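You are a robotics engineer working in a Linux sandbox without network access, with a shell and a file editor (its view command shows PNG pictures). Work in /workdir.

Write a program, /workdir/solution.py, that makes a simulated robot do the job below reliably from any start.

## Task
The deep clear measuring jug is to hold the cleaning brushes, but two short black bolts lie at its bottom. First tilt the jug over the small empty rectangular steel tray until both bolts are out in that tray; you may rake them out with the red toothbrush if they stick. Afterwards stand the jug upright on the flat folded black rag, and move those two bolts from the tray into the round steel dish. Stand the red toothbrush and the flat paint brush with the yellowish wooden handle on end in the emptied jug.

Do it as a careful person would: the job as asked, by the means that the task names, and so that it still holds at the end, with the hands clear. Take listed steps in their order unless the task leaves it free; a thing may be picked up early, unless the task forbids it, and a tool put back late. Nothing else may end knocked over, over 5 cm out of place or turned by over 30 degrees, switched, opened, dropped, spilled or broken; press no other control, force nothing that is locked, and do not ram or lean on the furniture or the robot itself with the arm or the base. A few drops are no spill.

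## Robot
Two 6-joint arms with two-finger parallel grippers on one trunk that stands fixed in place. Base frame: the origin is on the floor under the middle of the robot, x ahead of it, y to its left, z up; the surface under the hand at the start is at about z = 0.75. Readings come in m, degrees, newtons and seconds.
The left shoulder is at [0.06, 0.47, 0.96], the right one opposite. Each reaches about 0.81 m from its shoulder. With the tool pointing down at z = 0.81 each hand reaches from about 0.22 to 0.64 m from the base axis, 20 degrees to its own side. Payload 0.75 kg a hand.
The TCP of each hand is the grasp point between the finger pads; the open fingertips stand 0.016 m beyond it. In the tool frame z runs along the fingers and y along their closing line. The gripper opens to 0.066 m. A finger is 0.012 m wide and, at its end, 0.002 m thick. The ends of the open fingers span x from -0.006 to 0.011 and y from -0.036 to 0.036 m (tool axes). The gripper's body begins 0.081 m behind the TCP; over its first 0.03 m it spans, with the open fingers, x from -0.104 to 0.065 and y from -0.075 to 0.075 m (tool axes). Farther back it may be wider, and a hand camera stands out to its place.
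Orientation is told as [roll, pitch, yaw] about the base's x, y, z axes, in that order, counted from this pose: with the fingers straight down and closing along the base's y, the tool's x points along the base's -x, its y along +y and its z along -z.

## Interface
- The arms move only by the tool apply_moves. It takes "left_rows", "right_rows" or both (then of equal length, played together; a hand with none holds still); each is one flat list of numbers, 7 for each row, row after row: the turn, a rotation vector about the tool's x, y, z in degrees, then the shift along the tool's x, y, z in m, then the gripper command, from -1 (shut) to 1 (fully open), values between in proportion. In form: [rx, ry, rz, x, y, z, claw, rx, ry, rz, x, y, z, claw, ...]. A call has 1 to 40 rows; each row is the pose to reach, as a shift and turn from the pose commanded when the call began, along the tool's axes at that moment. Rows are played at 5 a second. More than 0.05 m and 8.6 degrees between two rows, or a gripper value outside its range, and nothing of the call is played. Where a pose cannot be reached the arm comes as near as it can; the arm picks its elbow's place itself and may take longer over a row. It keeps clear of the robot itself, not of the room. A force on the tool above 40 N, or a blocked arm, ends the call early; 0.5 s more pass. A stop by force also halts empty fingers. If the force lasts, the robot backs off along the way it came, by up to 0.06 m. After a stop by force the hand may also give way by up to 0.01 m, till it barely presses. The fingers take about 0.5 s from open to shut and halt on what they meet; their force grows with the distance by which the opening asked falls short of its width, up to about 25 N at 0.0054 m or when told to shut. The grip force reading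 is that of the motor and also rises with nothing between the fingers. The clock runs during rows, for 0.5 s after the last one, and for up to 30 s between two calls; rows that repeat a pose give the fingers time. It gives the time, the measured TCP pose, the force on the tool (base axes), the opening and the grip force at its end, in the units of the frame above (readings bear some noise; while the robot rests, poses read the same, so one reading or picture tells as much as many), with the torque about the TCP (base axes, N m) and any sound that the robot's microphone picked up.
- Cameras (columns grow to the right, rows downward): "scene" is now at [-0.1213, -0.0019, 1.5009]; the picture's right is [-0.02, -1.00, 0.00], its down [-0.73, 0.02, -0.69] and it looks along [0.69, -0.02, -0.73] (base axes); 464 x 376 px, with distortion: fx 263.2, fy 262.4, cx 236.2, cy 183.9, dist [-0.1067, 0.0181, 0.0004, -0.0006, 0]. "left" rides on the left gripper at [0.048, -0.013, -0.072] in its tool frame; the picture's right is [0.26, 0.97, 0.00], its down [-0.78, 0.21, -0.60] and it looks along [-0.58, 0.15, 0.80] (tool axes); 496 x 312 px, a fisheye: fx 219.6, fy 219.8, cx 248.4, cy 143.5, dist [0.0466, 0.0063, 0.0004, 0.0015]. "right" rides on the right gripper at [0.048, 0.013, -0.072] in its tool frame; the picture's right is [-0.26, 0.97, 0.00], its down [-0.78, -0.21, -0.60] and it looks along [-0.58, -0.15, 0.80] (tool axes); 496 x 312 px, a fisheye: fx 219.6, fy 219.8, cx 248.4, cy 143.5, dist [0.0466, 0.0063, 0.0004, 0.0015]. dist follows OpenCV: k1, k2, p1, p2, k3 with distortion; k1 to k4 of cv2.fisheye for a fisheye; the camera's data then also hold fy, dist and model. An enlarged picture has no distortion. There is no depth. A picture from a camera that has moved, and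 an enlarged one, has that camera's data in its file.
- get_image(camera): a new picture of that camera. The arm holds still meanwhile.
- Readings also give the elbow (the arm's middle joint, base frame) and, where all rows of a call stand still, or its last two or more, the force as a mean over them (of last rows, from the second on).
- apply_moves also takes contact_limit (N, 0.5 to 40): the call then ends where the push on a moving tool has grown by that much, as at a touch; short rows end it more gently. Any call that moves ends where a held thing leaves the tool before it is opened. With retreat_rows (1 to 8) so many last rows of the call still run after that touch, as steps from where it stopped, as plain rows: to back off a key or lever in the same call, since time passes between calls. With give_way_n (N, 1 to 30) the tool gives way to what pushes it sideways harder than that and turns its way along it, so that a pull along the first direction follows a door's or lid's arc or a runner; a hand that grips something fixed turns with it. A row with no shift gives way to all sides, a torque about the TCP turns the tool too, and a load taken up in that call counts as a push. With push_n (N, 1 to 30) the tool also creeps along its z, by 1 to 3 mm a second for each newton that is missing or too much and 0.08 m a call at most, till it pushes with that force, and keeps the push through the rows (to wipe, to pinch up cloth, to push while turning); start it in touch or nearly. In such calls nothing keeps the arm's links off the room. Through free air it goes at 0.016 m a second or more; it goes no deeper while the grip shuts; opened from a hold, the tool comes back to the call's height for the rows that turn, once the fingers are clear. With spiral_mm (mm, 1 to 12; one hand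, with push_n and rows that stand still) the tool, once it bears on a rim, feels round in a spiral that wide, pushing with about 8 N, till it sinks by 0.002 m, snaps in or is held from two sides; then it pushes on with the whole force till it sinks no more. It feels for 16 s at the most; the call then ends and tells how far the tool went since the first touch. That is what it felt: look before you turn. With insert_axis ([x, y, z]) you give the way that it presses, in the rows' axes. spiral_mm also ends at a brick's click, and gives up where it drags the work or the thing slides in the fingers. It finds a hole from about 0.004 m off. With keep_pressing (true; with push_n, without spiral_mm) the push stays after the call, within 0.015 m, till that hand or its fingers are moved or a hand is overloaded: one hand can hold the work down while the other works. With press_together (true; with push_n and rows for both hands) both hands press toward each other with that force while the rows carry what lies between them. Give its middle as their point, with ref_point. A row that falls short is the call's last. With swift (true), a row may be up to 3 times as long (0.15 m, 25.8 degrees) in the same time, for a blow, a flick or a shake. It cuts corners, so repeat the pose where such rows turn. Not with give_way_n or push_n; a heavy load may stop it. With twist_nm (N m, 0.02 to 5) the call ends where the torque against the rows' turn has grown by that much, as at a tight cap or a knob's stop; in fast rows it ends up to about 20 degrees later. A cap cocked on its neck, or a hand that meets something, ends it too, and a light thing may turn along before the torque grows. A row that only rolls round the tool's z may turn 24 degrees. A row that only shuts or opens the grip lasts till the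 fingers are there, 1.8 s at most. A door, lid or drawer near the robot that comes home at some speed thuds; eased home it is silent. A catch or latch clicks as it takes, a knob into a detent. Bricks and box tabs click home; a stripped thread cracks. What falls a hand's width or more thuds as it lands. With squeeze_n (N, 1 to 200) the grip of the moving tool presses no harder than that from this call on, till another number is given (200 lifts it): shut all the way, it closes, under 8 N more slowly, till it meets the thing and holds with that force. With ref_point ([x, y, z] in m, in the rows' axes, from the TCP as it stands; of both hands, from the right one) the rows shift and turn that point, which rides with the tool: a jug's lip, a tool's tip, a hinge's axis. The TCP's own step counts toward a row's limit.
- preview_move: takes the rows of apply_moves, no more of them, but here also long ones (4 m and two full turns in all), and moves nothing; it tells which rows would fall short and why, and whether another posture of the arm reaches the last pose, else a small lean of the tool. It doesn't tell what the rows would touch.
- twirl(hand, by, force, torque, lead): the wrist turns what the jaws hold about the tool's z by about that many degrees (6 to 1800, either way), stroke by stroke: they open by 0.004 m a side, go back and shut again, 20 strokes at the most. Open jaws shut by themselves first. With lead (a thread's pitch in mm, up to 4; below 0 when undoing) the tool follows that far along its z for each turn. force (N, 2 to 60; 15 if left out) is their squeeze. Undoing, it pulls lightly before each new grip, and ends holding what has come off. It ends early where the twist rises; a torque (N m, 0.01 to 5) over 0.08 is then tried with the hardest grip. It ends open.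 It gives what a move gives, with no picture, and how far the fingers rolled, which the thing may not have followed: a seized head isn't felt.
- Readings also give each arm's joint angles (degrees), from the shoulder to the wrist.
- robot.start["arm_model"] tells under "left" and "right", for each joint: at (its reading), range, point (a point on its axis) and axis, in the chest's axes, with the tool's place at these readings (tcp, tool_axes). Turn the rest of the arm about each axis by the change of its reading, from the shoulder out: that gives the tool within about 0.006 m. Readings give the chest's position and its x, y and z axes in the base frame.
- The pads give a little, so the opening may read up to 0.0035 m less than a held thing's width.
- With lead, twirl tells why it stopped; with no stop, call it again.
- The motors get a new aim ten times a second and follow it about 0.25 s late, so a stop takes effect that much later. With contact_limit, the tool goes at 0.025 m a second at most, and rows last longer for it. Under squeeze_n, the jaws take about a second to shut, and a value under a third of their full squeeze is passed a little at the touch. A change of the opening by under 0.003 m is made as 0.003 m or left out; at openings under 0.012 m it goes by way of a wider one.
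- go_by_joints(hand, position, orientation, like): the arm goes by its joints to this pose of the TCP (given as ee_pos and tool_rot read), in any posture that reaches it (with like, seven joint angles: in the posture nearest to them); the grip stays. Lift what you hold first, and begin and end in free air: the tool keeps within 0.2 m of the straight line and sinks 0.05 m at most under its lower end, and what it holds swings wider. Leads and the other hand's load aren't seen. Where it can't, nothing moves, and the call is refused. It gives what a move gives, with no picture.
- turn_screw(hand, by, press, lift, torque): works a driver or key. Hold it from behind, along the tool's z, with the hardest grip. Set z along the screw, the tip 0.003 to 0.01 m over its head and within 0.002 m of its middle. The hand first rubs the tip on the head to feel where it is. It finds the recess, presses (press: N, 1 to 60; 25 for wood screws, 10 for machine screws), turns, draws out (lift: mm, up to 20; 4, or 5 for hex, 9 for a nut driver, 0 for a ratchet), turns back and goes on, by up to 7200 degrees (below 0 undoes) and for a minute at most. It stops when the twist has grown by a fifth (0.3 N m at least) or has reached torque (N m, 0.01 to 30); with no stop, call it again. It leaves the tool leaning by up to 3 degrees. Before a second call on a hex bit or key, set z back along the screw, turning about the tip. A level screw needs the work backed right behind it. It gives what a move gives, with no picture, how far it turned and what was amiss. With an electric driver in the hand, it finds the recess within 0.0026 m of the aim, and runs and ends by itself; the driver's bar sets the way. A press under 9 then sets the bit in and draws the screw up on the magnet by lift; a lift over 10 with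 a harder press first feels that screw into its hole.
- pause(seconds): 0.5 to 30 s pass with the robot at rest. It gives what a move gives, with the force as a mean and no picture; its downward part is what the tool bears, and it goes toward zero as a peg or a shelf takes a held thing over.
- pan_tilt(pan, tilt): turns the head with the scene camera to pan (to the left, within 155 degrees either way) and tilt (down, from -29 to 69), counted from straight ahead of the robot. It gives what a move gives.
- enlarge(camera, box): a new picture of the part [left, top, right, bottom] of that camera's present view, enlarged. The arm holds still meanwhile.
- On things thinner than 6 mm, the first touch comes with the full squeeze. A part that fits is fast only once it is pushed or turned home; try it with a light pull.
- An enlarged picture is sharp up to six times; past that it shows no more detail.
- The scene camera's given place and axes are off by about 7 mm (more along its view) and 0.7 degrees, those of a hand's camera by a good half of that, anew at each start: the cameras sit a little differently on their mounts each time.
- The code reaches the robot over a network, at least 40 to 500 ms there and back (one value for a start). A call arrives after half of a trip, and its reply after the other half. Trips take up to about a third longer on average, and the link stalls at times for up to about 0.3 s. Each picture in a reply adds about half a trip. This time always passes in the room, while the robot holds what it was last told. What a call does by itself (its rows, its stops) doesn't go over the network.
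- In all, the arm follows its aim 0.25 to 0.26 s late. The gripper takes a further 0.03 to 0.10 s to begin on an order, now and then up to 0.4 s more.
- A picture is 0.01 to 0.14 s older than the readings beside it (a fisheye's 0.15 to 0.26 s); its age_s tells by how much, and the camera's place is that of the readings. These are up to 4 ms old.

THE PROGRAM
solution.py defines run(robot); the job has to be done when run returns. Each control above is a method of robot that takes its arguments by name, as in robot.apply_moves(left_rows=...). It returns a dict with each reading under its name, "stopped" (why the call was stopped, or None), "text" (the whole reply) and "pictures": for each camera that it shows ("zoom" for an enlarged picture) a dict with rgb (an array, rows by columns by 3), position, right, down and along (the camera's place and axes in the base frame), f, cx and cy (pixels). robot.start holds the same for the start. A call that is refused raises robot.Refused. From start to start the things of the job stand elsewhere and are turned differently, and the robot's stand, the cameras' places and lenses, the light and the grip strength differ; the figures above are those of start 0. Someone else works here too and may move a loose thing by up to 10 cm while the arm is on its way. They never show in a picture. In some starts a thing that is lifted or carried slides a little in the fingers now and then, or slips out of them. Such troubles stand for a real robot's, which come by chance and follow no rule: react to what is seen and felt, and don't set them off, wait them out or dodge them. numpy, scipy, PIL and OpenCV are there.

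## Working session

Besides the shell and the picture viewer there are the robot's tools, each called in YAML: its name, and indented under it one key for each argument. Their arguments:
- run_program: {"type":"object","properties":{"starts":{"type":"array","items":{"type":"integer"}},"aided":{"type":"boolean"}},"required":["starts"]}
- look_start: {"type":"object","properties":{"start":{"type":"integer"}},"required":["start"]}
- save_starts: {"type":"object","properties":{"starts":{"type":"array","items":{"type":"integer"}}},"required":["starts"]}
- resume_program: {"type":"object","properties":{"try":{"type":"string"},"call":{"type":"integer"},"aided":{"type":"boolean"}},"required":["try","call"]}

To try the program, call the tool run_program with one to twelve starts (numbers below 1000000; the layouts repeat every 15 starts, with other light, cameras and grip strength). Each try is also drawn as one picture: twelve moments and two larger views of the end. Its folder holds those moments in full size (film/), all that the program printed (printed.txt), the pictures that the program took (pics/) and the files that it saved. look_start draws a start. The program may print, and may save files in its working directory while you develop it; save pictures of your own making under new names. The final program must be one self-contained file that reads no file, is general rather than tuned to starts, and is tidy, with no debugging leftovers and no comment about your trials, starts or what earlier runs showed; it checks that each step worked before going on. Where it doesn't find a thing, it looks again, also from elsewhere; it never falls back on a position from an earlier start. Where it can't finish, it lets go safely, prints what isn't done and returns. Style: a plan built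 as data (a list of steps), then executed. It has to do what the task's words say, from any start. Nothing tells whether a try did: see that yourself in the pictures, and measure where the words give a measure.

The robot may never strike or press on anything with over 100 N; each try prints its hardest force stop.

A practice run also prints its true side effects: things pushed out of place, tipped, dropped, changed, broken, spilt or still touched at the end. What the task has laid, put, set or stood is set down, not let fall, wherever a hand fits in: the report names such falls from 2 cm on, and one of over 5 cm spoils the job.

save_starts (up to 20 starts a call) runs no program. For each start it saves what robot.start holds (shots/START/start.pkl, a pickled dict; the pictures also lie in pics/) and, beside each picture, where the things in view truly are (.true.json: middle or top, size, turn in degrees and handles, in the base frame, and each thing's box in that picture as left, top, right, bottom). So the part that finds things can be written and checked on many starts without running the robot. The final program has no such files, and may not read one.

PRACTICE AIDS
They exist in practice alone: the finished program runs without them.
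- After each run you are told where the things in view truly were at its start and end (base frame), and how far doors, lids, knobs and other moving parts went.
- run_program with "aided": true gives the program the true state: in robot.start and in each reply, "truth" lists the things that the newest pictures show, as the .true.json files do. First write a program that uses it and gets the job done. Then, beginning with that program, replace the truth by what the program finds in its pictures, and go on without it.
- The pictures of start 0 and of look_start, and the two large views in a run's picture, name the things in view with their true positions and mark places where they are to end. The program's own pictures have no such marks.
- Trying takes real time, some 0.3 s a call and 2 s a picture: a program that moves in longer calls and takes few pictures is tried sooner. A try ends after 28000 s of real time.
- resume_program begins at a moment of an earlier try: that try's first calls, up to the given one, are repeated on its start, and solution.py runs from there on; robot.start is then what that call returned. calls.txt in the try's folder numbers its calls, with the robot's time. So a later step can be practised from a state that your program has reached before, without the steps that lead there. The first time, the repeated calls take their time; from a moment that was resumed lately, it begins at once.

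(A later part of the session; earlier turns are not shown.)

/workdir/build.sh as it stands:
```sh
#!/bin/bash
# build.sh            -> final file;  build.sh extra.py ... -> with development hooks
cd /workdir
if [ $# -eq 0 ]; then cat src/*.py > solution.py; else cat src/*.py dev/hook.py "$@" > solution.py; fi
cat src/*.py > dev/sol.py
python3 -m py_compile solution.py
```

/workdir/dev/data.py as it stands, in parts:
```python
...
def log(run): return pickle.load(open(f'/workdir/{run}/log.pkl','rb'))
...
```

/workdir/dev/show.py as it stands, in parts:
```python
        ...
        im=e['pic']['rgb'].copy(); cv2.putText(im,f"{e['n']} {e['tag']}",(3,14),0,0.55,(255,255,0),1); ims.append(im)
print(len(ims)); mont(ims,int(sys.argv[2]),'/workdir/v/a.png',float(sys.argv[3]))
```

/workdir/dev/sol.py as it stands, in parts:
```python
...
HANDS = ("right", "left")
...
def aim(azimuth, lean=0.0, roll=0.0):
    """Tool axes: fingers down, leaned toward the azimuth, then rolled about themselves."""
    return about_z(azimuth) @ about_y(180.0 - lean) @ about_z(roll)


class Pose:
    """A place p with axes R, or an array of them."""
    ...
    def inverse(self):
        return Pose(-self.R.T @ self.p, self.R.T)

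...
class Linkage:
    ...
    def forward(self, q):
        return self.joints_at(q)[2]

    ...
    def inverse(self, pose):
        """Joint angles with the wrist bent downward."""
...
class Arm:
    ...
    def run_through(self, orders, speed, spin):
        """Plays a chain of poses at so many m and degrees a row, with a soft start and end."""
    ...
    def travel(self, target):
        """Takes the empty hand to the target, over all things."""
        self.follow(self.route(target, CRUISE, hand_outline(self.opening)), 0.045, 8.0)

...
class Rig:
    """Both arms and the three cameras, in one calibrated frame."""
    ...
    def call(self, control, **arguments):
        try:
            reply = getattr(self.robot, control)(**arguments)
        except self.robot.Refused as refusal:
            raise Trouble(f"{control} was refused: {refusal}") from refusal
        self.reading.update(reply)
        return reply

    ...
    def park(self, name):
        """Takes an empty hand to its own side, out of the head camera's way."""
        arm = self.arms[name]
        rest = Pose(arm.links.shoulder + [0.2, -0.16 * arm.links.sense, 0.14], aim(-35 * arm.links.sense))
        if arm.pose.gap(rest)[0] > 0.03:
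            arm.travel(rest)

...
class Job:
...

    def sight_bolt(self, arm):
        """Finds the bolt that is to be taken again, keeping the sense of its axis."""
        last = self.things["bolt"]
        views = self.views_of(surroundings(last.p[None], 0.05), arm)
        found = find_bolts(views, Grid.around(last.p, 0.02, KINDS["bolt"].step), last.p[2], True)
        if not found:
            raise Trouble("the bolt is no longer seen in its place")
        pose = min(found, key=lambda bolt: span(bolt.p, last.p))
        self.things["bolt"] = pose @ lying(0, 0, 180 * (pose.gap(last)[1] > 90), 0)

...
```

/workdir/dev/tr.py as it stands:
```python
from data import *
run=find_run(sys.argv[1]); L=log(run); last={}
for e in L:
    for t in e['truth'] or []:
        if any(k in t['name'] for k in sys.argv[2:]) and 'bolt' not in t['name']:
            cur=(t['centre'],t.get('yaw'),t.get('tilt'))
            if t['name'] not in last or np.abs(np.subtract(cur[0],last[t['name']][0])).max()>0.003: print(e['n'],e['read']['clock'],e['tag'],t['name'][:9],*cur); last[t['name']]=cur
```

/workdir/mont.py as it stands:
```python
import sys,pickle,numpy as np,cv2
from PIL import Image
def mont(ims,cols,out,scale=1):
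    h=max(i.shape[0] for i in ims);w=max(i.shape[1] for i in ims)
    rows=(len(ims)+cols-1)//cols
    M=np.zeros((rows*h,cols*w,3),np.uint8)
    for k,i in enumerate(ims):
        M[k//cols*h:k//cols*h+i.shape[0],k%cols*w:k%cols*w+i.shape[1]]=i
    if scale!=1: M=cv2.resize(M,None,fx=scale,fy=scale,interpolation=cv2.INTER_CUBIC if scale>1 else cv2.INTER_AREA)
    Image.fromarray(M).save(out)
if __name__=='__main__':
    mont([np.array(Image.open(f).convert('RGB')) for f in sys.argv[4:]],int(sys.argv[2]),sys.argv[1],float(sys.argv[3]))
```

run_program:
  starts: [0,2,6,11]
  aided: true

```text
start 0: the program ran to its end; ended at 261 s after 159 calls; force stops 0; side effects: none; picture: runs/015_start0/film.png
truly, at the start (base frame, m): measuring jug middle [0.45, -0.115, 0.822], turned -90.0 degrees; small steel tray middle [0.43, -0.38, 0.766], turned -90.0 degrees; folded dark rag middle [0.397, 0.259, 0.757], turned -101.0 degrees; short bolt middle [0.45, -0.092, 0.759], turned -90.0 degrees; steel parts dish middle [0.725, -0.239, 0.771], turned -97.0 degrees; short bolt middle [0.45, -0.132, 0.759], turned -90.0 degrees; old toothbrush middle [0.34, -0.191, 0.757], turned -90.0 degrees; parts brush middle [0.27, -0.205, 0.754], turned -125.0 degrees; green cloth middle [0.437, -0.605, 0.762], its own corners [[0.346, -0.63, 0.751], [0.424, -0.682, 0.751], [0.491, -0.572, 0.751], [0.333, -0.575, 0.751]], 46% lying open
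truly, at the end (base frame, m): measuring jug middle [0.391, 0.194, 0.827], turned -60.0 degrees; small steel tray middle [0.43, -0.38, 0.766], turned -90.0 degrees; folded dark rag middle [0.398, 0.26, 0.757], turned -101.0 degrees; short bolt middle [0.435, -0.365, 0.759], turned 104.0 degrees; steel parts dish middle [0.725, -0.239, 0.771], turned -97.0 degrees; short bolt middle [0.425, -0.368, 0.759], turned 90.0 degrees; old toothbrush middle [0.34, -0.191, 0.757], turned -90.0 degrees; parts brush middle [0.27, -0.205, 0.754], turned -125.0 degrees; green cloth middle [0.437, -0.605, 0.762], its own corners [[0.346, -0.63, 0.751], [0.424, -0.682, 0.751], [0.491, -0.572, 0.751], [0.333, -0.575, 0.751]], 46% lying open; red screwdriver middle [0.527, 0.63, 0.77], turned -32.0 degrees; ratchet handle middle [0.579, 0.722, 0.804], turned -165.0 degrees; club hammer middle [0.662, 0.707, 0.789], turned -163.0 degrees; unwashed fork leg middle [0.283, -0.938, 0.772], turned -90.0 degrees
While trying to move one bolt into the dish: no hand can take the bolt where it lies.
While trying to move one bolt into the dish: no hand can take the bolt where it lies.
While trying to move one bolt into the dish: no hand can take the bolt where it lies.
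While trying to move one bolt into the dish: no hand can take the bolt where it lies.
While trying to move one bolt into the dish: no hand can take the bolt where it lies.
Not done: move one bolt into the dish; move the other bolt into the dish; stand the toothbrush in the jug; stand the paint brush in the jug; stand the jug upright on the rag
END clock 229.6 calls 159 pictures 85 cpu 80

start 2: the program ran to its end; ended at 342 s after 193 calls; force stops 0; side effects: none; picture: runs/015_start2/film.png
truly, at the start (base frame, m): measuring jug middle [0.45, -0.115, 0.822], turned -90.0 degrees; small steel tray middle [0.43, -0.38, 0.766], turned -90.0 degrees; folded dark rag middle [0.362, 0.16, 0.757], turned 18.0 degrees; short bolt middle [0.45, -0.092, 0.759], turned -90.0 degrees; steel parts dish middle [0.713, -0.179, 0.771], turned -47.0 degrees; short bolt middle [0.45, -0.132, 0.759], turned -90.0 degrees; old toothbrush middle [0.34, -0.191, 0.757], turned -90.0 degrees; parts brush middle [0.28, -0.257, 0.754], turned -90.0 degrees; green cloth middle [0.437, -0.605, 0.762], its own corners [[0.346, -0.63, 0.751], [0.424, -0.682, 0.751], [0.491, -0.572, 0.751], [0.333, -0.575, 0.751]], 46% lying open
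truly, at the end (base frame, m): measuring jug middle [0.418, 0.168, 0.827], turned -59.0 degrees; small steel tray middle [0.433, -0.387, 0.766], turned -90.0 degrees; folded dark rag middle [0.362, 0.16, 0.757], turned 18.0 degrees; short bolt middle [0.43, -0.342, 0.759], turned -22.0 degrees; steel parts dish middle [0.701, -0.186, 0.771], turned -51.0 degrees; short bolt middle [0.718, -0.195, 0.769], turned 17.0 degrees; old toothbrush middle [0.34, -0.191, 0.757], turned -90.0 degrees; parts brush middle [0.28, -0.257, 0.754], turned -90.0 degrees; green cloth middle [0.437, -0.605, 0.762], its own corners [[0.346, -0.63, 0.751], [0.424, -0.682, 0.751], [0.491, -0.572, 0.751], [0.333, -0.575, 0.751]], 46% lying open; red screwdriver middle [0.527, 0.63, 0.77], turned -32.0 degrees; ratchet handle middle [0.579, 0.722, 0.804], turned -165.0 degrees; unwashed fork leg middle [0.283, -0.938, 0.772], turned -90.0 degrees; club hammer middle [0.662, 0.707, 0.789], turned -163.0 degrees
truly, parts that move: blow gun trigger turns from 0 (shut) to 20 (open) degrees: -0 at the start, -0 to -0 on the way, -0 at the end
While trying to move one bolt into the dish: the bolt has moved.
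While trying to move one bolt into the dish: the bolt has moved.
While trying to move one bolt into the dish: the bolt has moved.
While trying to move one bolt into the dish: the bolt has moved.
Not done: move one bolt into the dish; move the other bolt into the dish; stand the toothbrush in the jug; stand the paint brush in the jug; stand the jug upright on the rag
END clock 335.5 calls 193 pictures 91 cpu 96

start 6: the program ran to its end; ended at 498 s after 289 calls; force stops 0; side effects: none; picture: runs/015_start6/film.png
truly, at the start (base frame, m): measuring jug middle [0.45, -0.015, 0.822], turned -90.0 degrees; small steel tray middle [0.47, -0.266, 0.766], turned 177.0 degrees; folded dark rag middle [0.353, 0.28, 0.757], turned -33.0 degrees; short bolt middle [0.45, 0.007, 0.759], turned -90.0 degrees; steel parts dish middle [0.707, -0.151, 0.771], turned -125.0 degrees; old toothbrush middle [0.34, -0.092, 0.757], turned -90.0 degrees; parts brush middle [0.276, -0.107, 0.754], turned 90.0 degrees
truly, at the end (base frame, m): measuring jug middle [0.448, 0.038, 0.822], turned -116.0 degrees; small steel tray middle [0.47, -0.266, 0.766], turned 177.0 degrees; folded dark rag middle [0.353, 0.28, 0.757], turned -33.0 degrees; short bolt middle [0.491, -0.248, 0.759], turned -22.0 degrees; steel parts dish middle [0.707, -0.151, 0.771], turned -125.0 degrees; short bolt middle [0.491, -0.221, 0.759], turned 99.0 degrees; old toothbrush middle [0.34, -0.092, 0.757], turned -90.0 degrees; parts brush middle [0.276, -0.107, 0.754], turned 90.0 degrees; unwashed fork leg middle [0.283, -0.838, 0.772], turned -90.0 degrees; green cloth middle [0.437, -0.506, 0.762], its own corners [[0.346, -0.53, 0.751], [0.424, -0.582, 0.751], [0.491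, -0.472, 0.751], [0.333, -0.475, 0.751]], 46% lying open; red screwdriver middle [0.527, 0.73, 0.77], turned -32.0 degrees; fork inner tube middle [0.372, -0.89, 0.762], turned 0.0 degrees
While trying to stand the jug upright on the rag: the rag is no longer seen in its place.
While trying to stand the jug upright on the rag: the rag is no longer seen in its place.
While trying to stand the jug upright on the rag: the rag is no longer seen in its place.
While trying to stand the jug upright on the rag: the rag is no longer seen in its place.
While trying to stand the jug upright on the rag: the rag is no longer seen in its place.
Not done: stand the jug upright on the rag; move one bolt into the dish; move the other bolt into the dish; stand the toothbrush in the jug; stand the paint brush in the jug
END clock 492.3 calls 289 pictures 133 cpu 122

start 11: the program ran to its end; ended at 580 s after 272 calls; force stops 0; side effects: parts dish was pushed out of place; picture: runs/015_start11/film.png
truly, at the start (base frame, m): measuring jug middle [0.45, 0.085, 0.822], turned -90.0 degrees; small steel tray middle [0.43, -0.18, 0.766], turned -90.0 degrees; folded dark rag middle [0.33, 0.436, 0.757], turned -80.0 degrees; short bolt middle [0.45, 0.108, 0.759], turned -90.0 degrees; steel parts dish middle [0.61, 0.06, 0.771], turned -92.0 degrees; short bolt middle [0.45, 0.068, 0.759], turned -90.0 degrees; old toothbrush middle [0.34, 0.009, 0.757], turned -90.0 degrees; parts brush middle [0.268, 0.023, 0.754], turned 130.0 degrees
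truly, at the end (base frame, m): measuring jug middle [0.348, 0.384, 0.827], turned -44.0 degrees; small steel tray middle [0.431, -0.182, 0.766], turned -91.0 degrees; folded dark rag middle [0.328, 0.437, 0.757], turned -80.0 degrees; short bolt middle [0.556, 0.005, 0.769], turned 35.0 degrees; steel parts dish middle [0.532, -0.009, 0.771], turned -92.0 degrees; short bolt middle [0.548, -0.022, 0.769], turned -154.0 degrees; old toothbrush middle [0.34, 0.009, 0.757], turned -90.0 degrees; parts brush middle [0.268, 0.023, 0.754], turned 130.0 degrees; unwashed fork leg middle [0.283, -0.738, 0.772], turned -90.0 degrees; fork inner tube middle [0.373, -0.79, 0.762], turned 0.0 degrees; fork inner tube middle [0.413, -0.79, 0.762], turned 0.0 degrees; fork spring middle [0.457, -0.8, 0.758], turned 0.0 degrees; green cloth middle [0.437, -0.405, 0.762], its own corners [[0.346, -0.43, 0.751], [0.424, -0.482, 0.751], [0.491, -0.372, 0.751], [0.333, -0.375, 0.751]], 46% lying open; fork spring middle [0.485, -0.8, 0.758], turned 0.0 degrees
truly, parts that move: blow gun trigger turns from 0 (shut) to 20 (open) degrees: -0 at the start, -0 to -0 on the way, -0 at the end
While trying to move one bolt into the dish: the left arm was stopped: None.
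While trying to move one bolt into the dish: the left arm was stopped: None.
While trying to move one bolt into the dish: no hand can take the bolt where it lies.
Not done: move one bolt into the dish; move the other bolt into the dish; stand the toothbrush in the jug; stand the paint brush in the jug; stand the jug upright on the rag
END clock 571.3 calls 272 pictures 81 cpu 135
```

```bash
cd /workdir/runs && grep -v '^  #' 015_start0/out.txt | cut -c1-220 | sed -n '12,75p'; echo; grep -v '^  #' 015_start2/out.txt | cut -c1-260 | grep -A70 -m1 '^> move_bolt'
```

```text
   search rag 1 [('(0.388,0.258,0.750 yaw -102 tilt 0)', np.float64(0.93))]
> seek jug
   search jug 1 [('(0.442,-0.105,0.750 yaw 90 tilt 0)', np.float64(0.55))]
> seek toothbrush
   search toothbrush 1 [('(0.331,-0.193,0.750 yaw -88 tilt 0)', np.float64(0.89))]
> seek paint brush
   search paint brush 1 [('(0.259,-0.210,0.750 yaw -125 tilt 0)', np.float64(0.83))]
< take_stock cpu 12
> fetch jug
> take jug
> sight jug
   search jug 2 [('(0.442,-0.105,0.750 yaw 89 tilt 0)', np.float64(0.38))]
> check_hold
   seat score 0.58 was -0.12 each [np.float64(0.66), np.float64(0.1)]
   seat change mm [ 2.3 -0.5  3.7] deg [ 2.1 -0.   1.8]
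> bring tray
> check_hold
   seat score 0.35 was -0.06 each [np.float64(0.38), np.float64(0.1)]
   seat change mm [-4.  -0.1 -8. ] deg [ 0.9 -3.9  0.7]
> sight tray
   search tray 2 [('(0.421,-0.384,0.750 yaw -0 tilt 0)', np.float64(0.64))]
> check_hold
   seat score 0.32 was -0.08 each [np.float64(0.33), np.float64(0.11)]
   seat change mm [ 0.3 -0.5  1.5] deg [-0.2 -0.4 -1.3]
> put
> bring
> check_hold
   seat score 0.45 was 0.16 each [np.float64(0.47), np.float64(0.12)]
   seat change mm [ 1.1  2.3 -0.7] deg [-0.4  0.3 -0.5]
> let_go
> count_bolts tray
> sight tray
   search tray 1 [('(0.417,-0.383,0.750 yaw 179 tilt 0)', np.float64(0.96))]
   search bolt 1 [('(0.505,-0.307,0.752 yaw 14 tilt 0)', np.float64(0.88)), ('(0.502,-0.307,0.752 yaw 163 tilt 0)', np.float64(0.88)), ('(0.474,-0.306,0.752 yaw 14 tilt 0)', np.float64(0.85)), ('(0.434,-0.306,0.752 yaw 1
   bolts tray ['(0.505,-0.307,0.752 yaw 14 tilt 0)', '(0.474,-0.306,0.752 yaw 14 tilt 0)']
> sight rag
   search rag 1 [('(0.388,0.258,0.750 yaw -102 tilt 0)', np.float64(0.87))]
> sight jug
   search jug 1 [('(0.444,-0.158,0.750 yaw 158 tilt 0)', np.float64(0.48))]
> fetch jug
> take jug
> sight jug
   search jug 2 [('(0.444,-0.158,0.750 yaw 158 tilt 0)', np.float64(0.4))]
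> check_hold
   seat score 0.47 was -0.12 each [np.float64(0.5), np.float64(0.04)]
   seat change mm [-5.  -2.3 -3.7] deg [ 1.9 -2.4  1.7]
> put rag
> bring rag
> check_hold
   seat score 0.55 was -0.11 each [np.float64(0.57), np.float64(0.07)]
   seat change mm [-0.2  1.5  2.7] deg [-0.8 -0.   1. ]
> sight rag
   search rag 2 [('(0.388,0.258,0.750 yaw -102 tilt 0)', np.float64(0.8))]
> sight rag
   search rag 1 [('(0.392,0.265,0.750 yaw -102 tilt 0)', np.float64(0.81))]
> sight jug
   search jug 1 [('(0.376,0.202,0.758 yaw 120 tilt 0)', np.float64(0.65))]
   search jug 1 [('(0.377,0.202,0.756 yaw 120 tilt 0)', np.float64(0.66))]
> count_bolts tray
> sight tray
   search tray 1 [('(0.417,-0.383,0.750 yaw 179 tilt 0)', np.float64(0.96))]
   search bolt 1 [('(0.508,-0.307,0.752 yaw 14 tilt 0)', np.float64(0.88)), ('(0.505,-0.307,0.752 yaw 15 tilt 0)', np.float64(0.88)), ('(0.479,-0.307,0.752 yaw 165 tilt 0)', np.float64(0.86)), ('(0.473,-0.306,0.752 yaw 1
   bolts tray ['(0.508,-0.307,0.752 yaw 14 tilt 0)', '(0.479,-0.307,0.752 yaw 165 tilt 0)']
> fetch bolt
```

View /workdir/runs/015_start11/film.png

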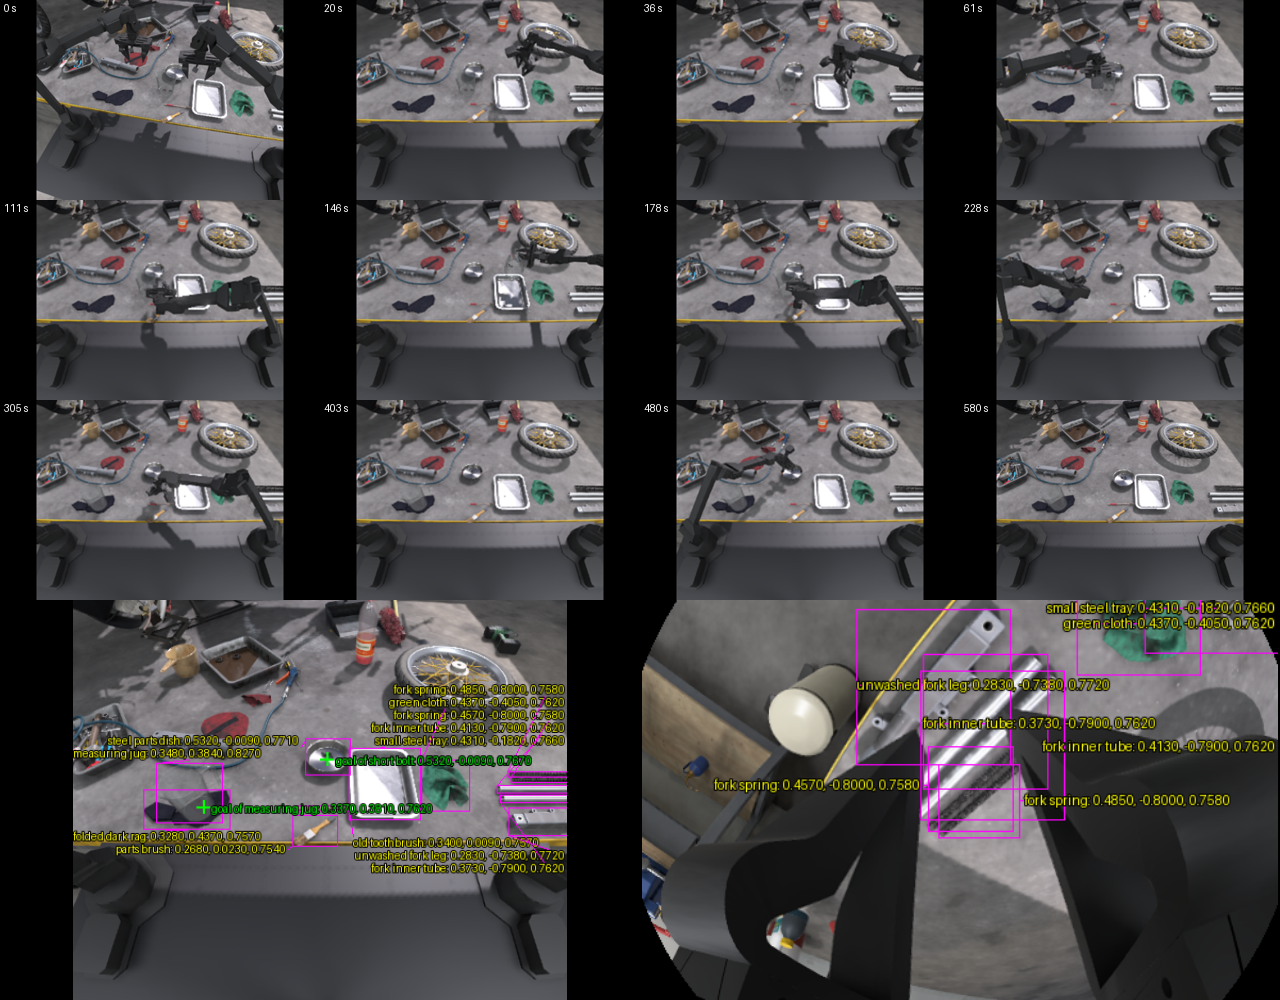

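```bash
cd /workdir/dev && cat > c3.py <<'E'
from data import *
ims=[]
for r in ('015_start0','015_start2','015_start6','015_start11'):
    L=log(r); es=[e for e in L if e['tag'].startswith('count_bolts tray')][:1]+[e for e in L if e['tag'].startswith('count_bolts dish')][-1:]+[e for e in L if e['tag'].startswith('sight_bolt')][:2]
    for e in es:
        im=e['pic']['rgb'].copy(); cv2.putText(im,f"{r[4:]} {e['n']} {e['tag']}",(3,14),0,0.55,(255,255,0),1); ims.append(im)
mont(ims,3,'/workdir/v/a.png',0.9)
E
python3 c3.py; grep -v '^  #' ../runs/015_start2/out.txt | sed 's/np.float64//g' | cut -c1-330 | grep -A40 -m1 '^> fetch bolt'
```

```text
> fetch bolt
> take bolt
> sight_bolt
   search bolt 2 [('(0.467,-0.394,0.752 yaw -175 tilt 0)', (0.97)), ('(0.464,-0.395,0.752 yaw 159 tilt 0)', (0.92)), ('(0.454,-0.390,0.752 yaw -39 tilt 0)', (0.81)), ('(0.471,-0.395,0.752 yaw 150 tilt 0)', (0.79)), ('(0.456,-0.398,0.752 yaw 35 tilt 0)', (0.54)), ('(0.479,-0.390,0.752 yaw -140 tilt 0)', (0.48))]
> check_hold
   seat change mm [-0. -0. -0.] deg [0. 0. 0.]
> put dish
> bring dish
> check_hold
   seat change mm [-0. -0. -0.] deg [0. 0. 0.]
> sight dish
   search dish 2 [('(0.707,-0.190,0.750 yaw 0 tilt 0)', (0.63))]
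> count_bolts tray
> sight tray
   search tray 1 [('(0.422,-0.393,0.750 yaw 179 tilt 0)', (0.94))]
   search bolt 1 [('(0.411,-0.342,0.752 yaw -46 tilt 0)', (0.95)), ('(0.416,-0.344,0.752 yaw 164 tilt 0)', (0.94)), ('(0.513,-0.318,0.752 yaw 15 tilt 0)', (0.88)), ('(0.502,-0.318,0.752 yaw 13 tilt 0)', (0.86)), ('(0.483,-0.317,0.752 yaw 165 tilt 0)', (0.85)), ('(0.411,-0.317,0.752 yaw 15 tilt 0)', (0.83))]
   bolts tray ['(0.411,-0.342,0.752 yaw -46 tilt 0)', '(0.513,-0.318,0.752 yaw 15 tilt 0)']
> fetch bolt
> take bolt
> sight_bolt
   search bolt 2 [('(0.423,-0.349,0.752 yaw 171 tilt 0)', (0.93)), ('(0.415,-0.346,0.752 yaw -44 tilt 0)', (0.91)), ('(0.420,-0.349,0.752 yaw 147 tilt 0)', (0.9)), ('(0.412,-0.344,0.752 yaw 0 tilt 0)', (0.71)), ('(0.412,-0.337,0.752 yaw -81 tilt 0)', (0.55)), ('(0.431,-0.359,0.752 yaw 117 tilt 0)', (0.49))]
While trying to move one bolt into the dish: the bolt has moved.
> recover
> let_go
> take_stock
   search tray 1 [('(0.422,-0.392,0.750 yaw -1 tilt 0)', (0.92))]
   search dish 1 [('(0.695,-0.197,0.750 yaw 0 tilt 0)', (0.82))]
   search rag 1 [('(0.356,0.155,0.750 yaw 18 tilt 0)', (0.81))]
   search jug 1 [('(0.414,0.176,0.750 yaw 120 tilt 0)', (0.6))]
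   search jug 1 [('(0.408,0.174,0.756 yaw 120 tilt 0)', (0.74))]
   search toothbrush 1 [('(0.333,-0.194,0.750 yaw -88 tilt 0)', (0.87))]
   search paint brush 1 [('(0.272,-0.265,0.750 yaw -90 tilt 0)', (0.85))]
> count_bolts tray
> sight tray
   search tray 1 [('(0.422,-0.392,0.750 yaw -1 tilt 0)', (0.94))]
   search bolt 1 [('(0.411,-0.342,0.752 yaw -46 tilt 0)', (0.95)), ('(0.416,-0.344,0.752 yaw 165 tilt 0)', (0.94)), ('(0.511,-0.318,0.752 yaw 12 tilt 0)', (0.88)), ('(0.511,-0.317,0.752 yaw 168 tilt 0)', (0.86)), ('(0.481,-0.317,0.752 yaw 13 tilt 0)', (0.83)), ('(0.449,-0.317,0.752 yaw 14 tilt 0)', (0.82))]
   bolts tray ['(0.411,-0.342,0.752 yaw -46 tilt 0)', '(0.511,-0.318,0.752 yaw 12 tilt 0)']
> fetch bolt
> take bolt
> sight_bolt
   search bolt 2 [('(0.424,-0.349,0.752 yaw 173 tilt 0)', (0.95)), ('(0.412,-0.343,0.752 yaw -44 tilt 0)', (0.92)), ('(0.409,-0.343,0.752 yaw -37 tilt 0)', (0.87)), ('(0.426,-0.350,0.752 yaw 140 tilt 0)', (0.85)), ('(0.418,-0.347,0.752 yaw -174 tilt 0)', (0.72)), ('(0.432,-0.358,0.752 yaw 115 tilt 0)', (0.51))]Traceback (most recent call last):
  File "/workdir/dev/c3.py", line 4, in <module>
    L=log(r); es=[e for e in L if e['tag'].startswith('count_bolts tray')][:1]+[e for e in L if e['tag'].startswith('count_bolts dish')][-1:]+[e for e in L if e['tag'].startswith('sight_bolt')][:2]
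  File "/workdir/dev/data.py", line 6, in log
    def log(run): return pickle.load(open(f'/workdir/{run}/log.pkl','rb'))
                                     ~~~~^^^^^^^^^^^^^^^^^^^^^^^^^^^^^^^^
FileNotFoundError: [Errno 2] No such file or directory: '/workdir/015_start0/log.pkl'
```

View /workdir/v/a.png

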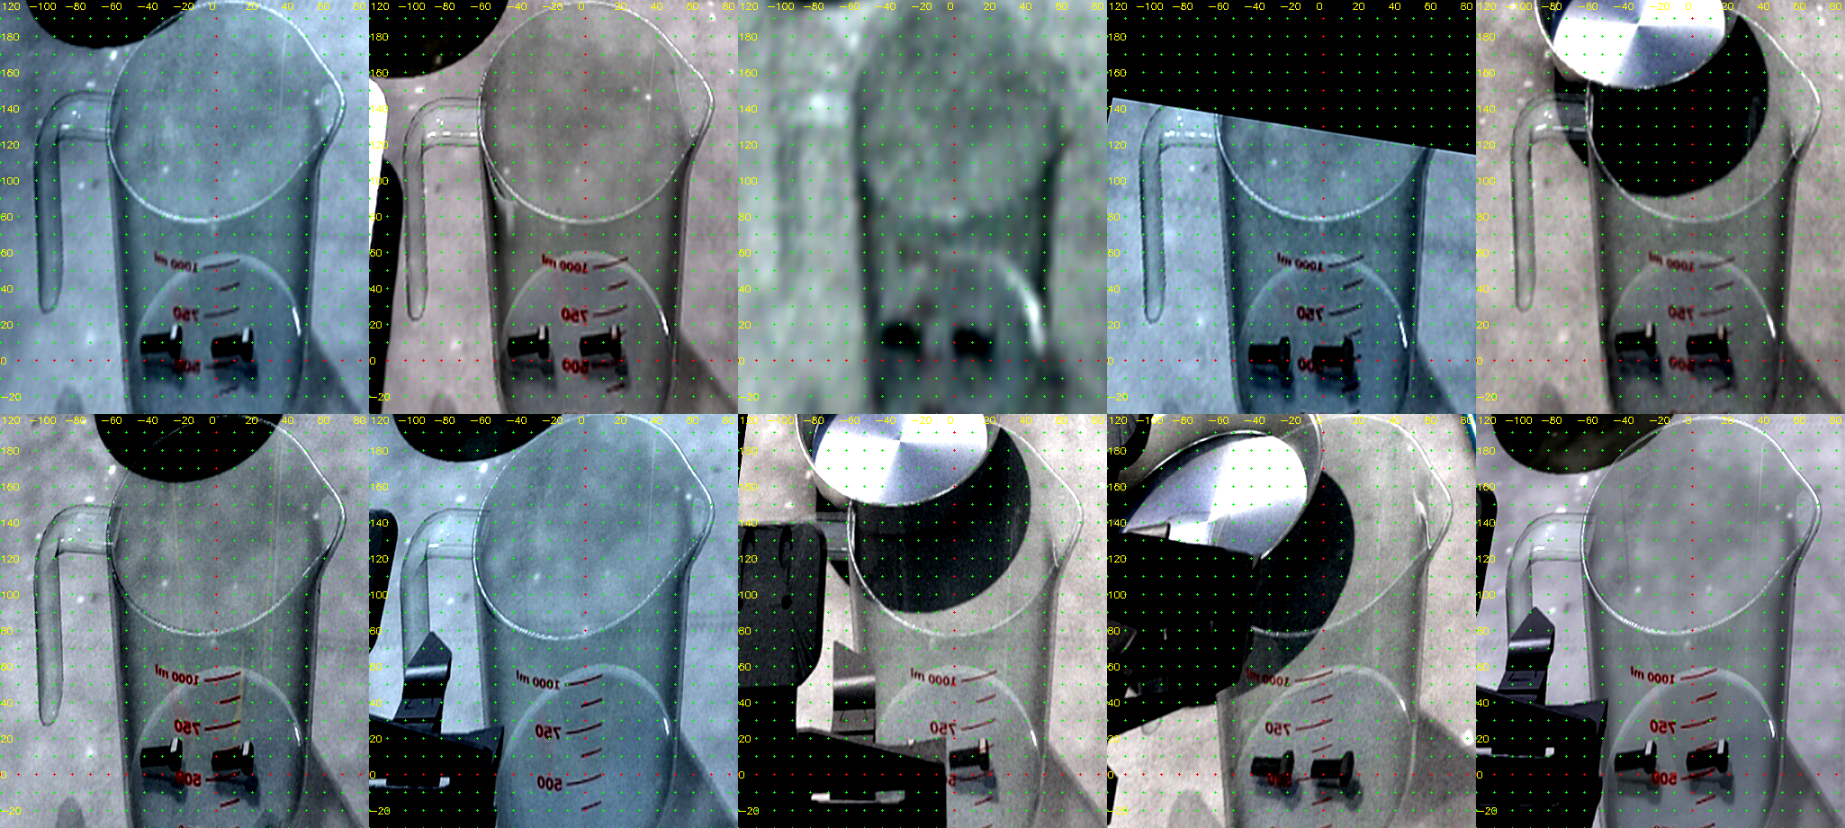

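```bash
cd /workdir/dev && sed -i "s/L=log(r);/L=log('runs\/'+r);/" c3.py && python3 c3.py
```

```text
(no output)
```

View /workdir/v/a.png

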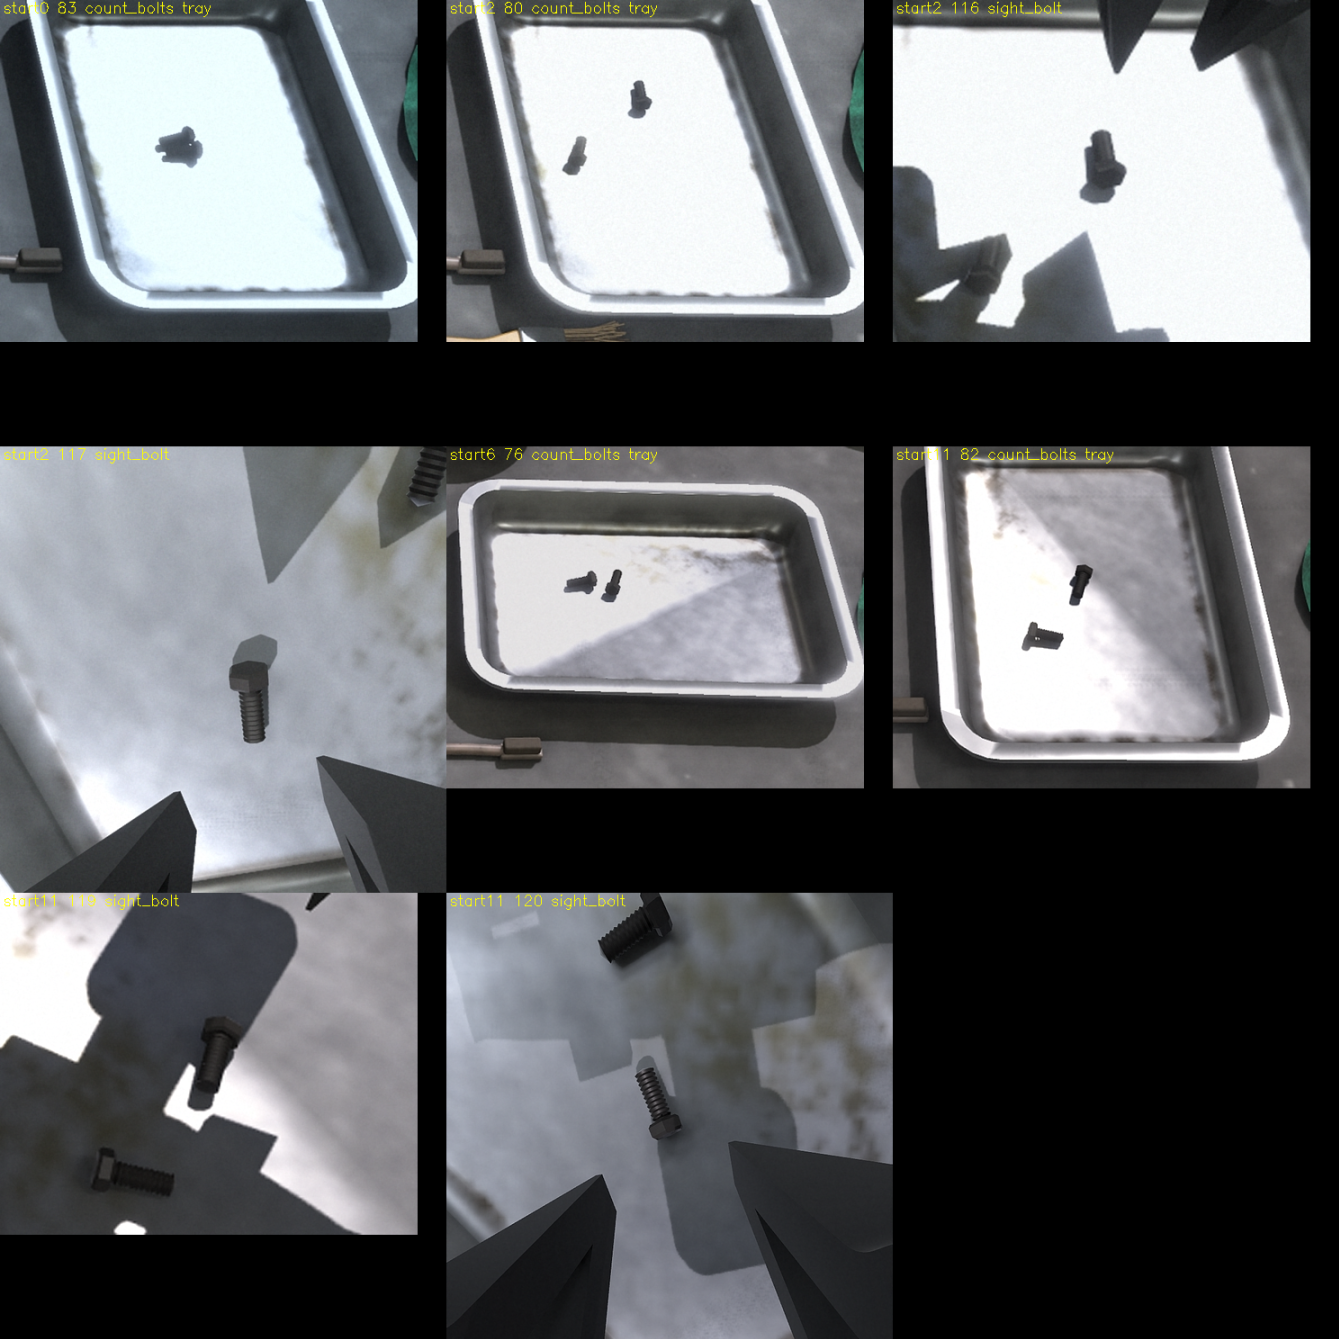

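```bash
cd /workdir/runs && sed 's/np.float64//g' 015_start11/out.txt | grep -A32 -m1 '^> put dish' | cut -c1-200; echo ----; sed 's/np.float64//g' 015_start2/out.txt | grep -A24 -m1 '^> put dish' | cut -c1-200; echo ---; sed 's/np.float64//g' 015_start6/out.txt | grep -A14 -m1 '^> put rag' | cut -c1-200; cd ../dev; python3 tr.py 015_start11 dish;  python3 tr.py 015_start2 dish
```

```text
> put dish
> bring dish
  #153 t=352.2 l n=19 p=[0.621 0.056 0.835] z=[ 0.45 -0.38 -0.81] q=[34. 59. 44.  6. 43. -3.] w=0.0107 gf=20.9 F=[-7.3, 3.9, 4.4]
> check_hold
   seat change mm [ 0.  0. -0.] deg [0. 0. 0.]
> sight dish
   search dish 2 [('(0.608,0.055,0.750 yaw 0 tilt 0)', (0.8))]
  #156 t=355.0 l n=4 p=[0.622 0.058 0.826] z=[ 0.45 -0.38 -0.8 ] q=[34. 59. 45.  6. 40. -4.] w=0.0107 gf=21.1 F=[4.6, -4.0, 5.1]
  #157 t=357.1 l n=7 p=[0.621 0.06  0.784] z=[ 0.45 -0.38 -0.81] q=[34. 63. 46.  6. 36. -4.] w=0.0107 gf=21.1 F=[-1.9, 1.2, 6.1]
  #158 t=358.2 l n=2 p=[0.621 0.06  0.784] z=[ 0.45 -0.38 -0.81] q=[34. 63. 46.  6. 36. -4.] w=0.0107 gf=20.8 F=[-17.3, 12.8, 5.0]
  #159 t=359.4 l n=2 p=[0.621 0.06  0.784] z=[ 0.45 -0.38 -0.81] q=[34. 63. 46.  6. 36. -4.] w=0.0107 gf=21.5 F=[-22.8, 15.6, 4.8]
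  #160 t=360.5 l n=2 p=[0.621 0.059 0.786] z=[ 0.45 -0.38 -0.81] q=[34. 63. 46.  6. 36. -4.] w=0.0107 gf=20.8 F=[-23.7, 17.1, 3.5]
  #161 t=362.0 l n=4 p=[0.623 0.056 0.784] z=[ 0.46 -0.39 -0.8 ] q=[34. 63. 46.  6. 35. -4.] w=0.0107 gf=21.1 F=[-16.2, 10.6, 9.1]
  #162 t=363.5 l n=4 p=[0.624 0.055 0.784] z=[ 0.47 -0.39 -0.79] q=[34. 64. 45.  6. 35. -4.] w=0.0107 gf=20.7 F=[-1.2, 0.1, 11.0]
  #163 t=365.1 l n=4 p=[0.625 0.056 0.783] z=[ 0.47 -0.39 -0.79] q=[34. 64. 45.  6. 35. -4.] w=0.0107 gf=21.0 F=[13.6, -8.7, 13.5]
  #164 t=366.6 l n=3 p=[0.622 0.053 0.782] z=[ 0.46 -0.39 -0.79] q=[35. 64. 45.  7. 35. -4.] w=0.0272 gf=0.1 F=[-5.9, 1.9, 13.3]
  #165 t=368.7 l n=7 p=[0.594 0.078 0.782] z=[ 0.43 -0.36 -0.83] q=[34. 56. 60.  7. 31. -5.] w=0.0278 gf=0.1 F=[19.1, -15.3, -1.8]
  #166 t=370.6 l n=6 p=[0.597 0.077 0.796] z=[ 0.44 -0.37 -0.82] q=[34. 54. 60.  8. 31. -5.] w=0.0278 gf=0.1 F=[7.1, -5.4, -8.1]
  #167 t=375.6 l n=21 p=[0.259 0.63  1.103] z=[ 0.01 -0.02 -1.  ] q=[-41. -19. 101.   3.  99.  -1.] w=0.0278 gf=0.0 F=[-6.3, -7.9, -10.4]
> count_bolts tray
> sight tray
   search tray 1 [('(0.424,-0.184,0.750 yaw -0 tilt 0)', (0.98))]
   search bolt 1 [('(0.389,-0.154,0.752 yaw 72 tilt 0)', (0.96)), ('(0.324,-0.105,0.752 yaw 30 tilt 0)', (0.87)), ('(0.314,-0.159,0.752 yaw -90 tilt 0)', (0.87)), ('(0.314,-0.202,0.752 yaw 90 tilt 0)'
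   bolts tray ['(0.389,-0.154,0.752 yaw 72 tilt 0)', '(0.324,-0.105,0.752 yaw 30 tilt 0)']
> fetch bolt
> take bolt
  #170 t=403.0 r n=3 p=[ 0.26  -0.632  1.102] z=[ 0.    0.03 -1.  ] q=[-41. -18. 100.   5.  97.  -6.] w=0.028 gf=0.0 F=[-0.2, 0.7, 0.4]
  #171 t=408.2 r n=22 p=[ 0.4   -0.128  0.823] z=[-0.1  -0.31 -0.94] q=[ 47.  47.  64.  -4.  86. -23.] w=0.028 gf=0.0 F=[-0.3, -0.4, 4.2]
> sight_bolt
   search bolt 2 [('(0.391,-0.155,0.752 yaw 75 tilt 0)', (0.95)), ('(0.393,-0.155,0.752 yaw 95 tilt 0)', (0.88)), ('(0.390,-0.145,0.752 yaw -64 tilt 0)', (0.82)), ('(0.393,-0.153,0.752 yaw -140 tilt 0
  #174 t=410.6 r n=4 p=[ 0.398 -0.13   0.806] z=[-0.09 -0.33 -0.94] q=[ 48.  48.  66.  -5.  83. -25.] w=0.028 gf=0.0 F=[2.9, 3.0, 5.4]
  #175 t=412.4 r n=5 p=[ 0.393 -0.14   0.781] z=[-0.09 -0.33 -0.94] q=[ 48.  49.  70.  -5.  78. -25.] w=0.028 gf=0.2 F=[2.6, 3.7, 5.0]
  #176 t=413.5 r n=2 p=[ 0.393 -0.142  0.778] z=[-0.1  -0.34 -0.94] q=[ 47.  49.  70.  -5.  79. -25.] w=0.028 gf=0.1 F=[-13.9, -14.6, 4.3]
----
> put dish
> bring dish
  #126 t=247.3 r n=14 p=[ 0.712 -0.206  0.84 ] z=[ 0.62  0.23 -0.75] q=[22. 58. 46.  1. 33.  5.] w=0.0053 gf=33.2 F=[-22.8, -8.8, 4.8]
> check_hold
   seat change mm [-0. -0. -0.] deg [0. 0. 0.]
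> sight dish
   search dish 2 [('(0.707,-0.190,0.750 yaw 0 tilt 0)', (0.63))]
  #129 t=249.3 r n=2 p=[ 0.715 -0.204  0.836] z=[ 0.64  0.23 -0.73] q=[22. 59. 46.  1. 31.  6.] w=0.0053 gf=33.3 F=[2.5, -0.5, 5.0]
  #130 t=250.3 r n=2 p=[ 0.713 -0.203  0.831] z=[ 0.63  0.23 -0.74] q=[22. 59. 47.  1. 31.  5.] w=0.0053 gf=33.0 F=[9.4, 2.7, 5.3]
  #131 t=252.2 r n=6 p=[ 0.709 -0.204  0.787] z=[ 0.62  0.23 -0.75] q=[22. 63. 47.  0. 28.  6.] w=0.0053 gf=32.7 F=[-18.5, -9.2, 6.0]
  #132 t=253.2 r n=2 p=[ 0.712 -0.203  0.792] z=[ 0.63  0.23 -0.74] q=[22. 63. 47. -0. 28.  6.] w=0.0053 gf=32.8 F=[-29.8, -13.2, 4.7]
  #133 t=254.6 r n=4 p=[ 0.713 -0.201  0.786] z=[ 0.64  0.24 -0.73] q=[22. 64. 47.  0. 26.  6.] w=0.0053 gf=33.4 F=[-5.9, -2.1, 6.7]
  #134 t=255.6 r n=2 p=[ 0.713 -0.201  0.786] z=[ 0.64  0.24 -0.73] q=[22. 64. 47.  1. 26.  5.] w=0.0053 gf=33.6 F=[9.6, 5.8, 6.2]
  #135 t=256.6 r n=2 p=[ 0.713 -0.202  0.786] z=[ 0.64  0.24 -0.73] q=[22. 64. 46.  0. 26.  6.] w=0.0053 gf=33.0 F=[-20.4, -6.6, 9.0]
  #136 t=258.0 r n=3 p=[ 0.712 -0.203  0.782] z=[ 0.63  0.23 -0.74] q=[22. 64. 46.  0. 26.  6.] w=0.0284 gf=0.0 F=[-17.0, -6.6, 5.7]
  #137 t=260.1 r n=7 p=[ 0.678 -0.217  0.784] z=[ 0.6   0.22 -0.77] q=[22. 56. 62. -0. 22.  7.] w=0.0282 gf=0.0 F=[25.3, 10.9, -7.3]
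  #138 t=261.9 r n=6 p=[ 0.683 -0.216  0.81 ] z=[ 0.62  0.23 -0.75] q=[22. 53. 62. -1. 22.  7.] w=0.0283 gf=0.0 F=[18.3, 7.4, -8.7]
  #139 t=266.4 r n=19 p=[ 0.262 -0.63   1.098] z=[-0.01  0.03 -1.  ] q=[-38. -17. 101.   4.  97.  -1.] w=0.0283 gf=0.1 F=[1.2, 1.3, -10.4]
> count_bolts tray
> sight tray
   search tray 1 [('(0.422,-0.393,0.750 yaw 179 tilt 0)', (0.94))]
   search bolt 1 [('(0.411,-0.342,0.752 yaw -46 tilt 0)', (0.95)), ('(0.416,-0.344,0.752 yaw 164 tilt 0)', (0.94)), ('(0.513,-0.318,0.752 yaw 15 tilt 0)', (0.88)), ('(0.502,-0.318,0.752 yaw 13 tilt 0)
   bolts tray ['(0.411,-0.342,0.752 yaw -46 tilt 0)', '(0.513,-0.318,0.752 yaw 15 tilt 0)']
> fetch bolt
> take bolt
---
> put rag
> bring rag
  #92 t=197.9 l n=11 p=[0.401 0.15  0.913] z=[ 0.96  0.04 -0.27] q=[  67.   25.  118. -101.   64.  141.] w=0.0095 gf=22.0 F=[0.8, -4.1, 5.0]
> check_hold
   seat score 0.31 was 0.04 each [(0.31), (-0.0)]
   seat change mm [1.7 1.6 3.3] deg [-0.1  0.   0.7]
> sight rag
   search rag 2 [('(0.350,0.276,0.750 yaw -31 tilt 0)', (0.4))]
While trying to stand the jug upright on the rag: the rag is no longer seen in its place.
> recover
> let_go
> check_hold
   seat score 0.3 was 0.2 each [(0.29), (0.01)]
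   seat change mm [-0. -0.  0.] deg [0. 0. 0.]
> put
4 8.4  steel par [0.61, 0.06, 0.771] -92.0 0
168 375.6 sight tray steel par [0.595, 0.075, 0.771] -88.0 0
229 518.7 recover steel par [0.538, -0.001, 0.771] -88.0 0
263 571.3 sight tray steel par [0.532, -0.009, 0.771] -92.0 0
4 7.5  steel par [0.713, -0.179, 0.771] -47.0 0
140 266.4 sight tray steel par [0.701, -0.186, 0.771] -51.0 0
```

```bash
cd /workdir && cat > dev/e10.py <<'E'


def run(robot):
    rig=Rig(robot); rng=np.random.default_rng(1); D=[]
    for name in HANDS: rig.park(name)
    for name in HANDS:
        arm=rig.arms[name]; s=arm.links.sense; L=arm.links
        for x,y,z,az,lean in ((0.42,-0.35,0.98,20,0),(0.70,-0.25,0.98,20,50),(0.30,-0.10,0.97,60,10),(0.45,-0.15,1.0,40,70),(0.55,-0.3,0.98,20,20)):
            base=Pose([x,y*s,z],aim(az*s,lean)); arm.travel(base); q0=L.inverse(base)
            for k in range(14):
                q=q0+rng.normal(size=6)*[1.5,1.5,2,3,3,3]*(1 if k<10 else 0.3)
                before=L.inverse(arm.read_pose); told0=L.inverse(arm.told)
                arm.run_through([L.forward(q)],0.015,5.0)
                mid=L.inverse(arm.read_pose)
                if k%5==4: rig.call('pause',seconds=1.0)
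                D.append((name,told0,before,L.inverse(arm.told),mid,L.inverse(arm.read_pose),arm.angles,rig.reading[name+'_ft_force']))
        rig.park(name)
    _pk.dump(D,open('d.pkl','wb'))
E
./build.sh dev/e10.py
```

```text
(no output)
```

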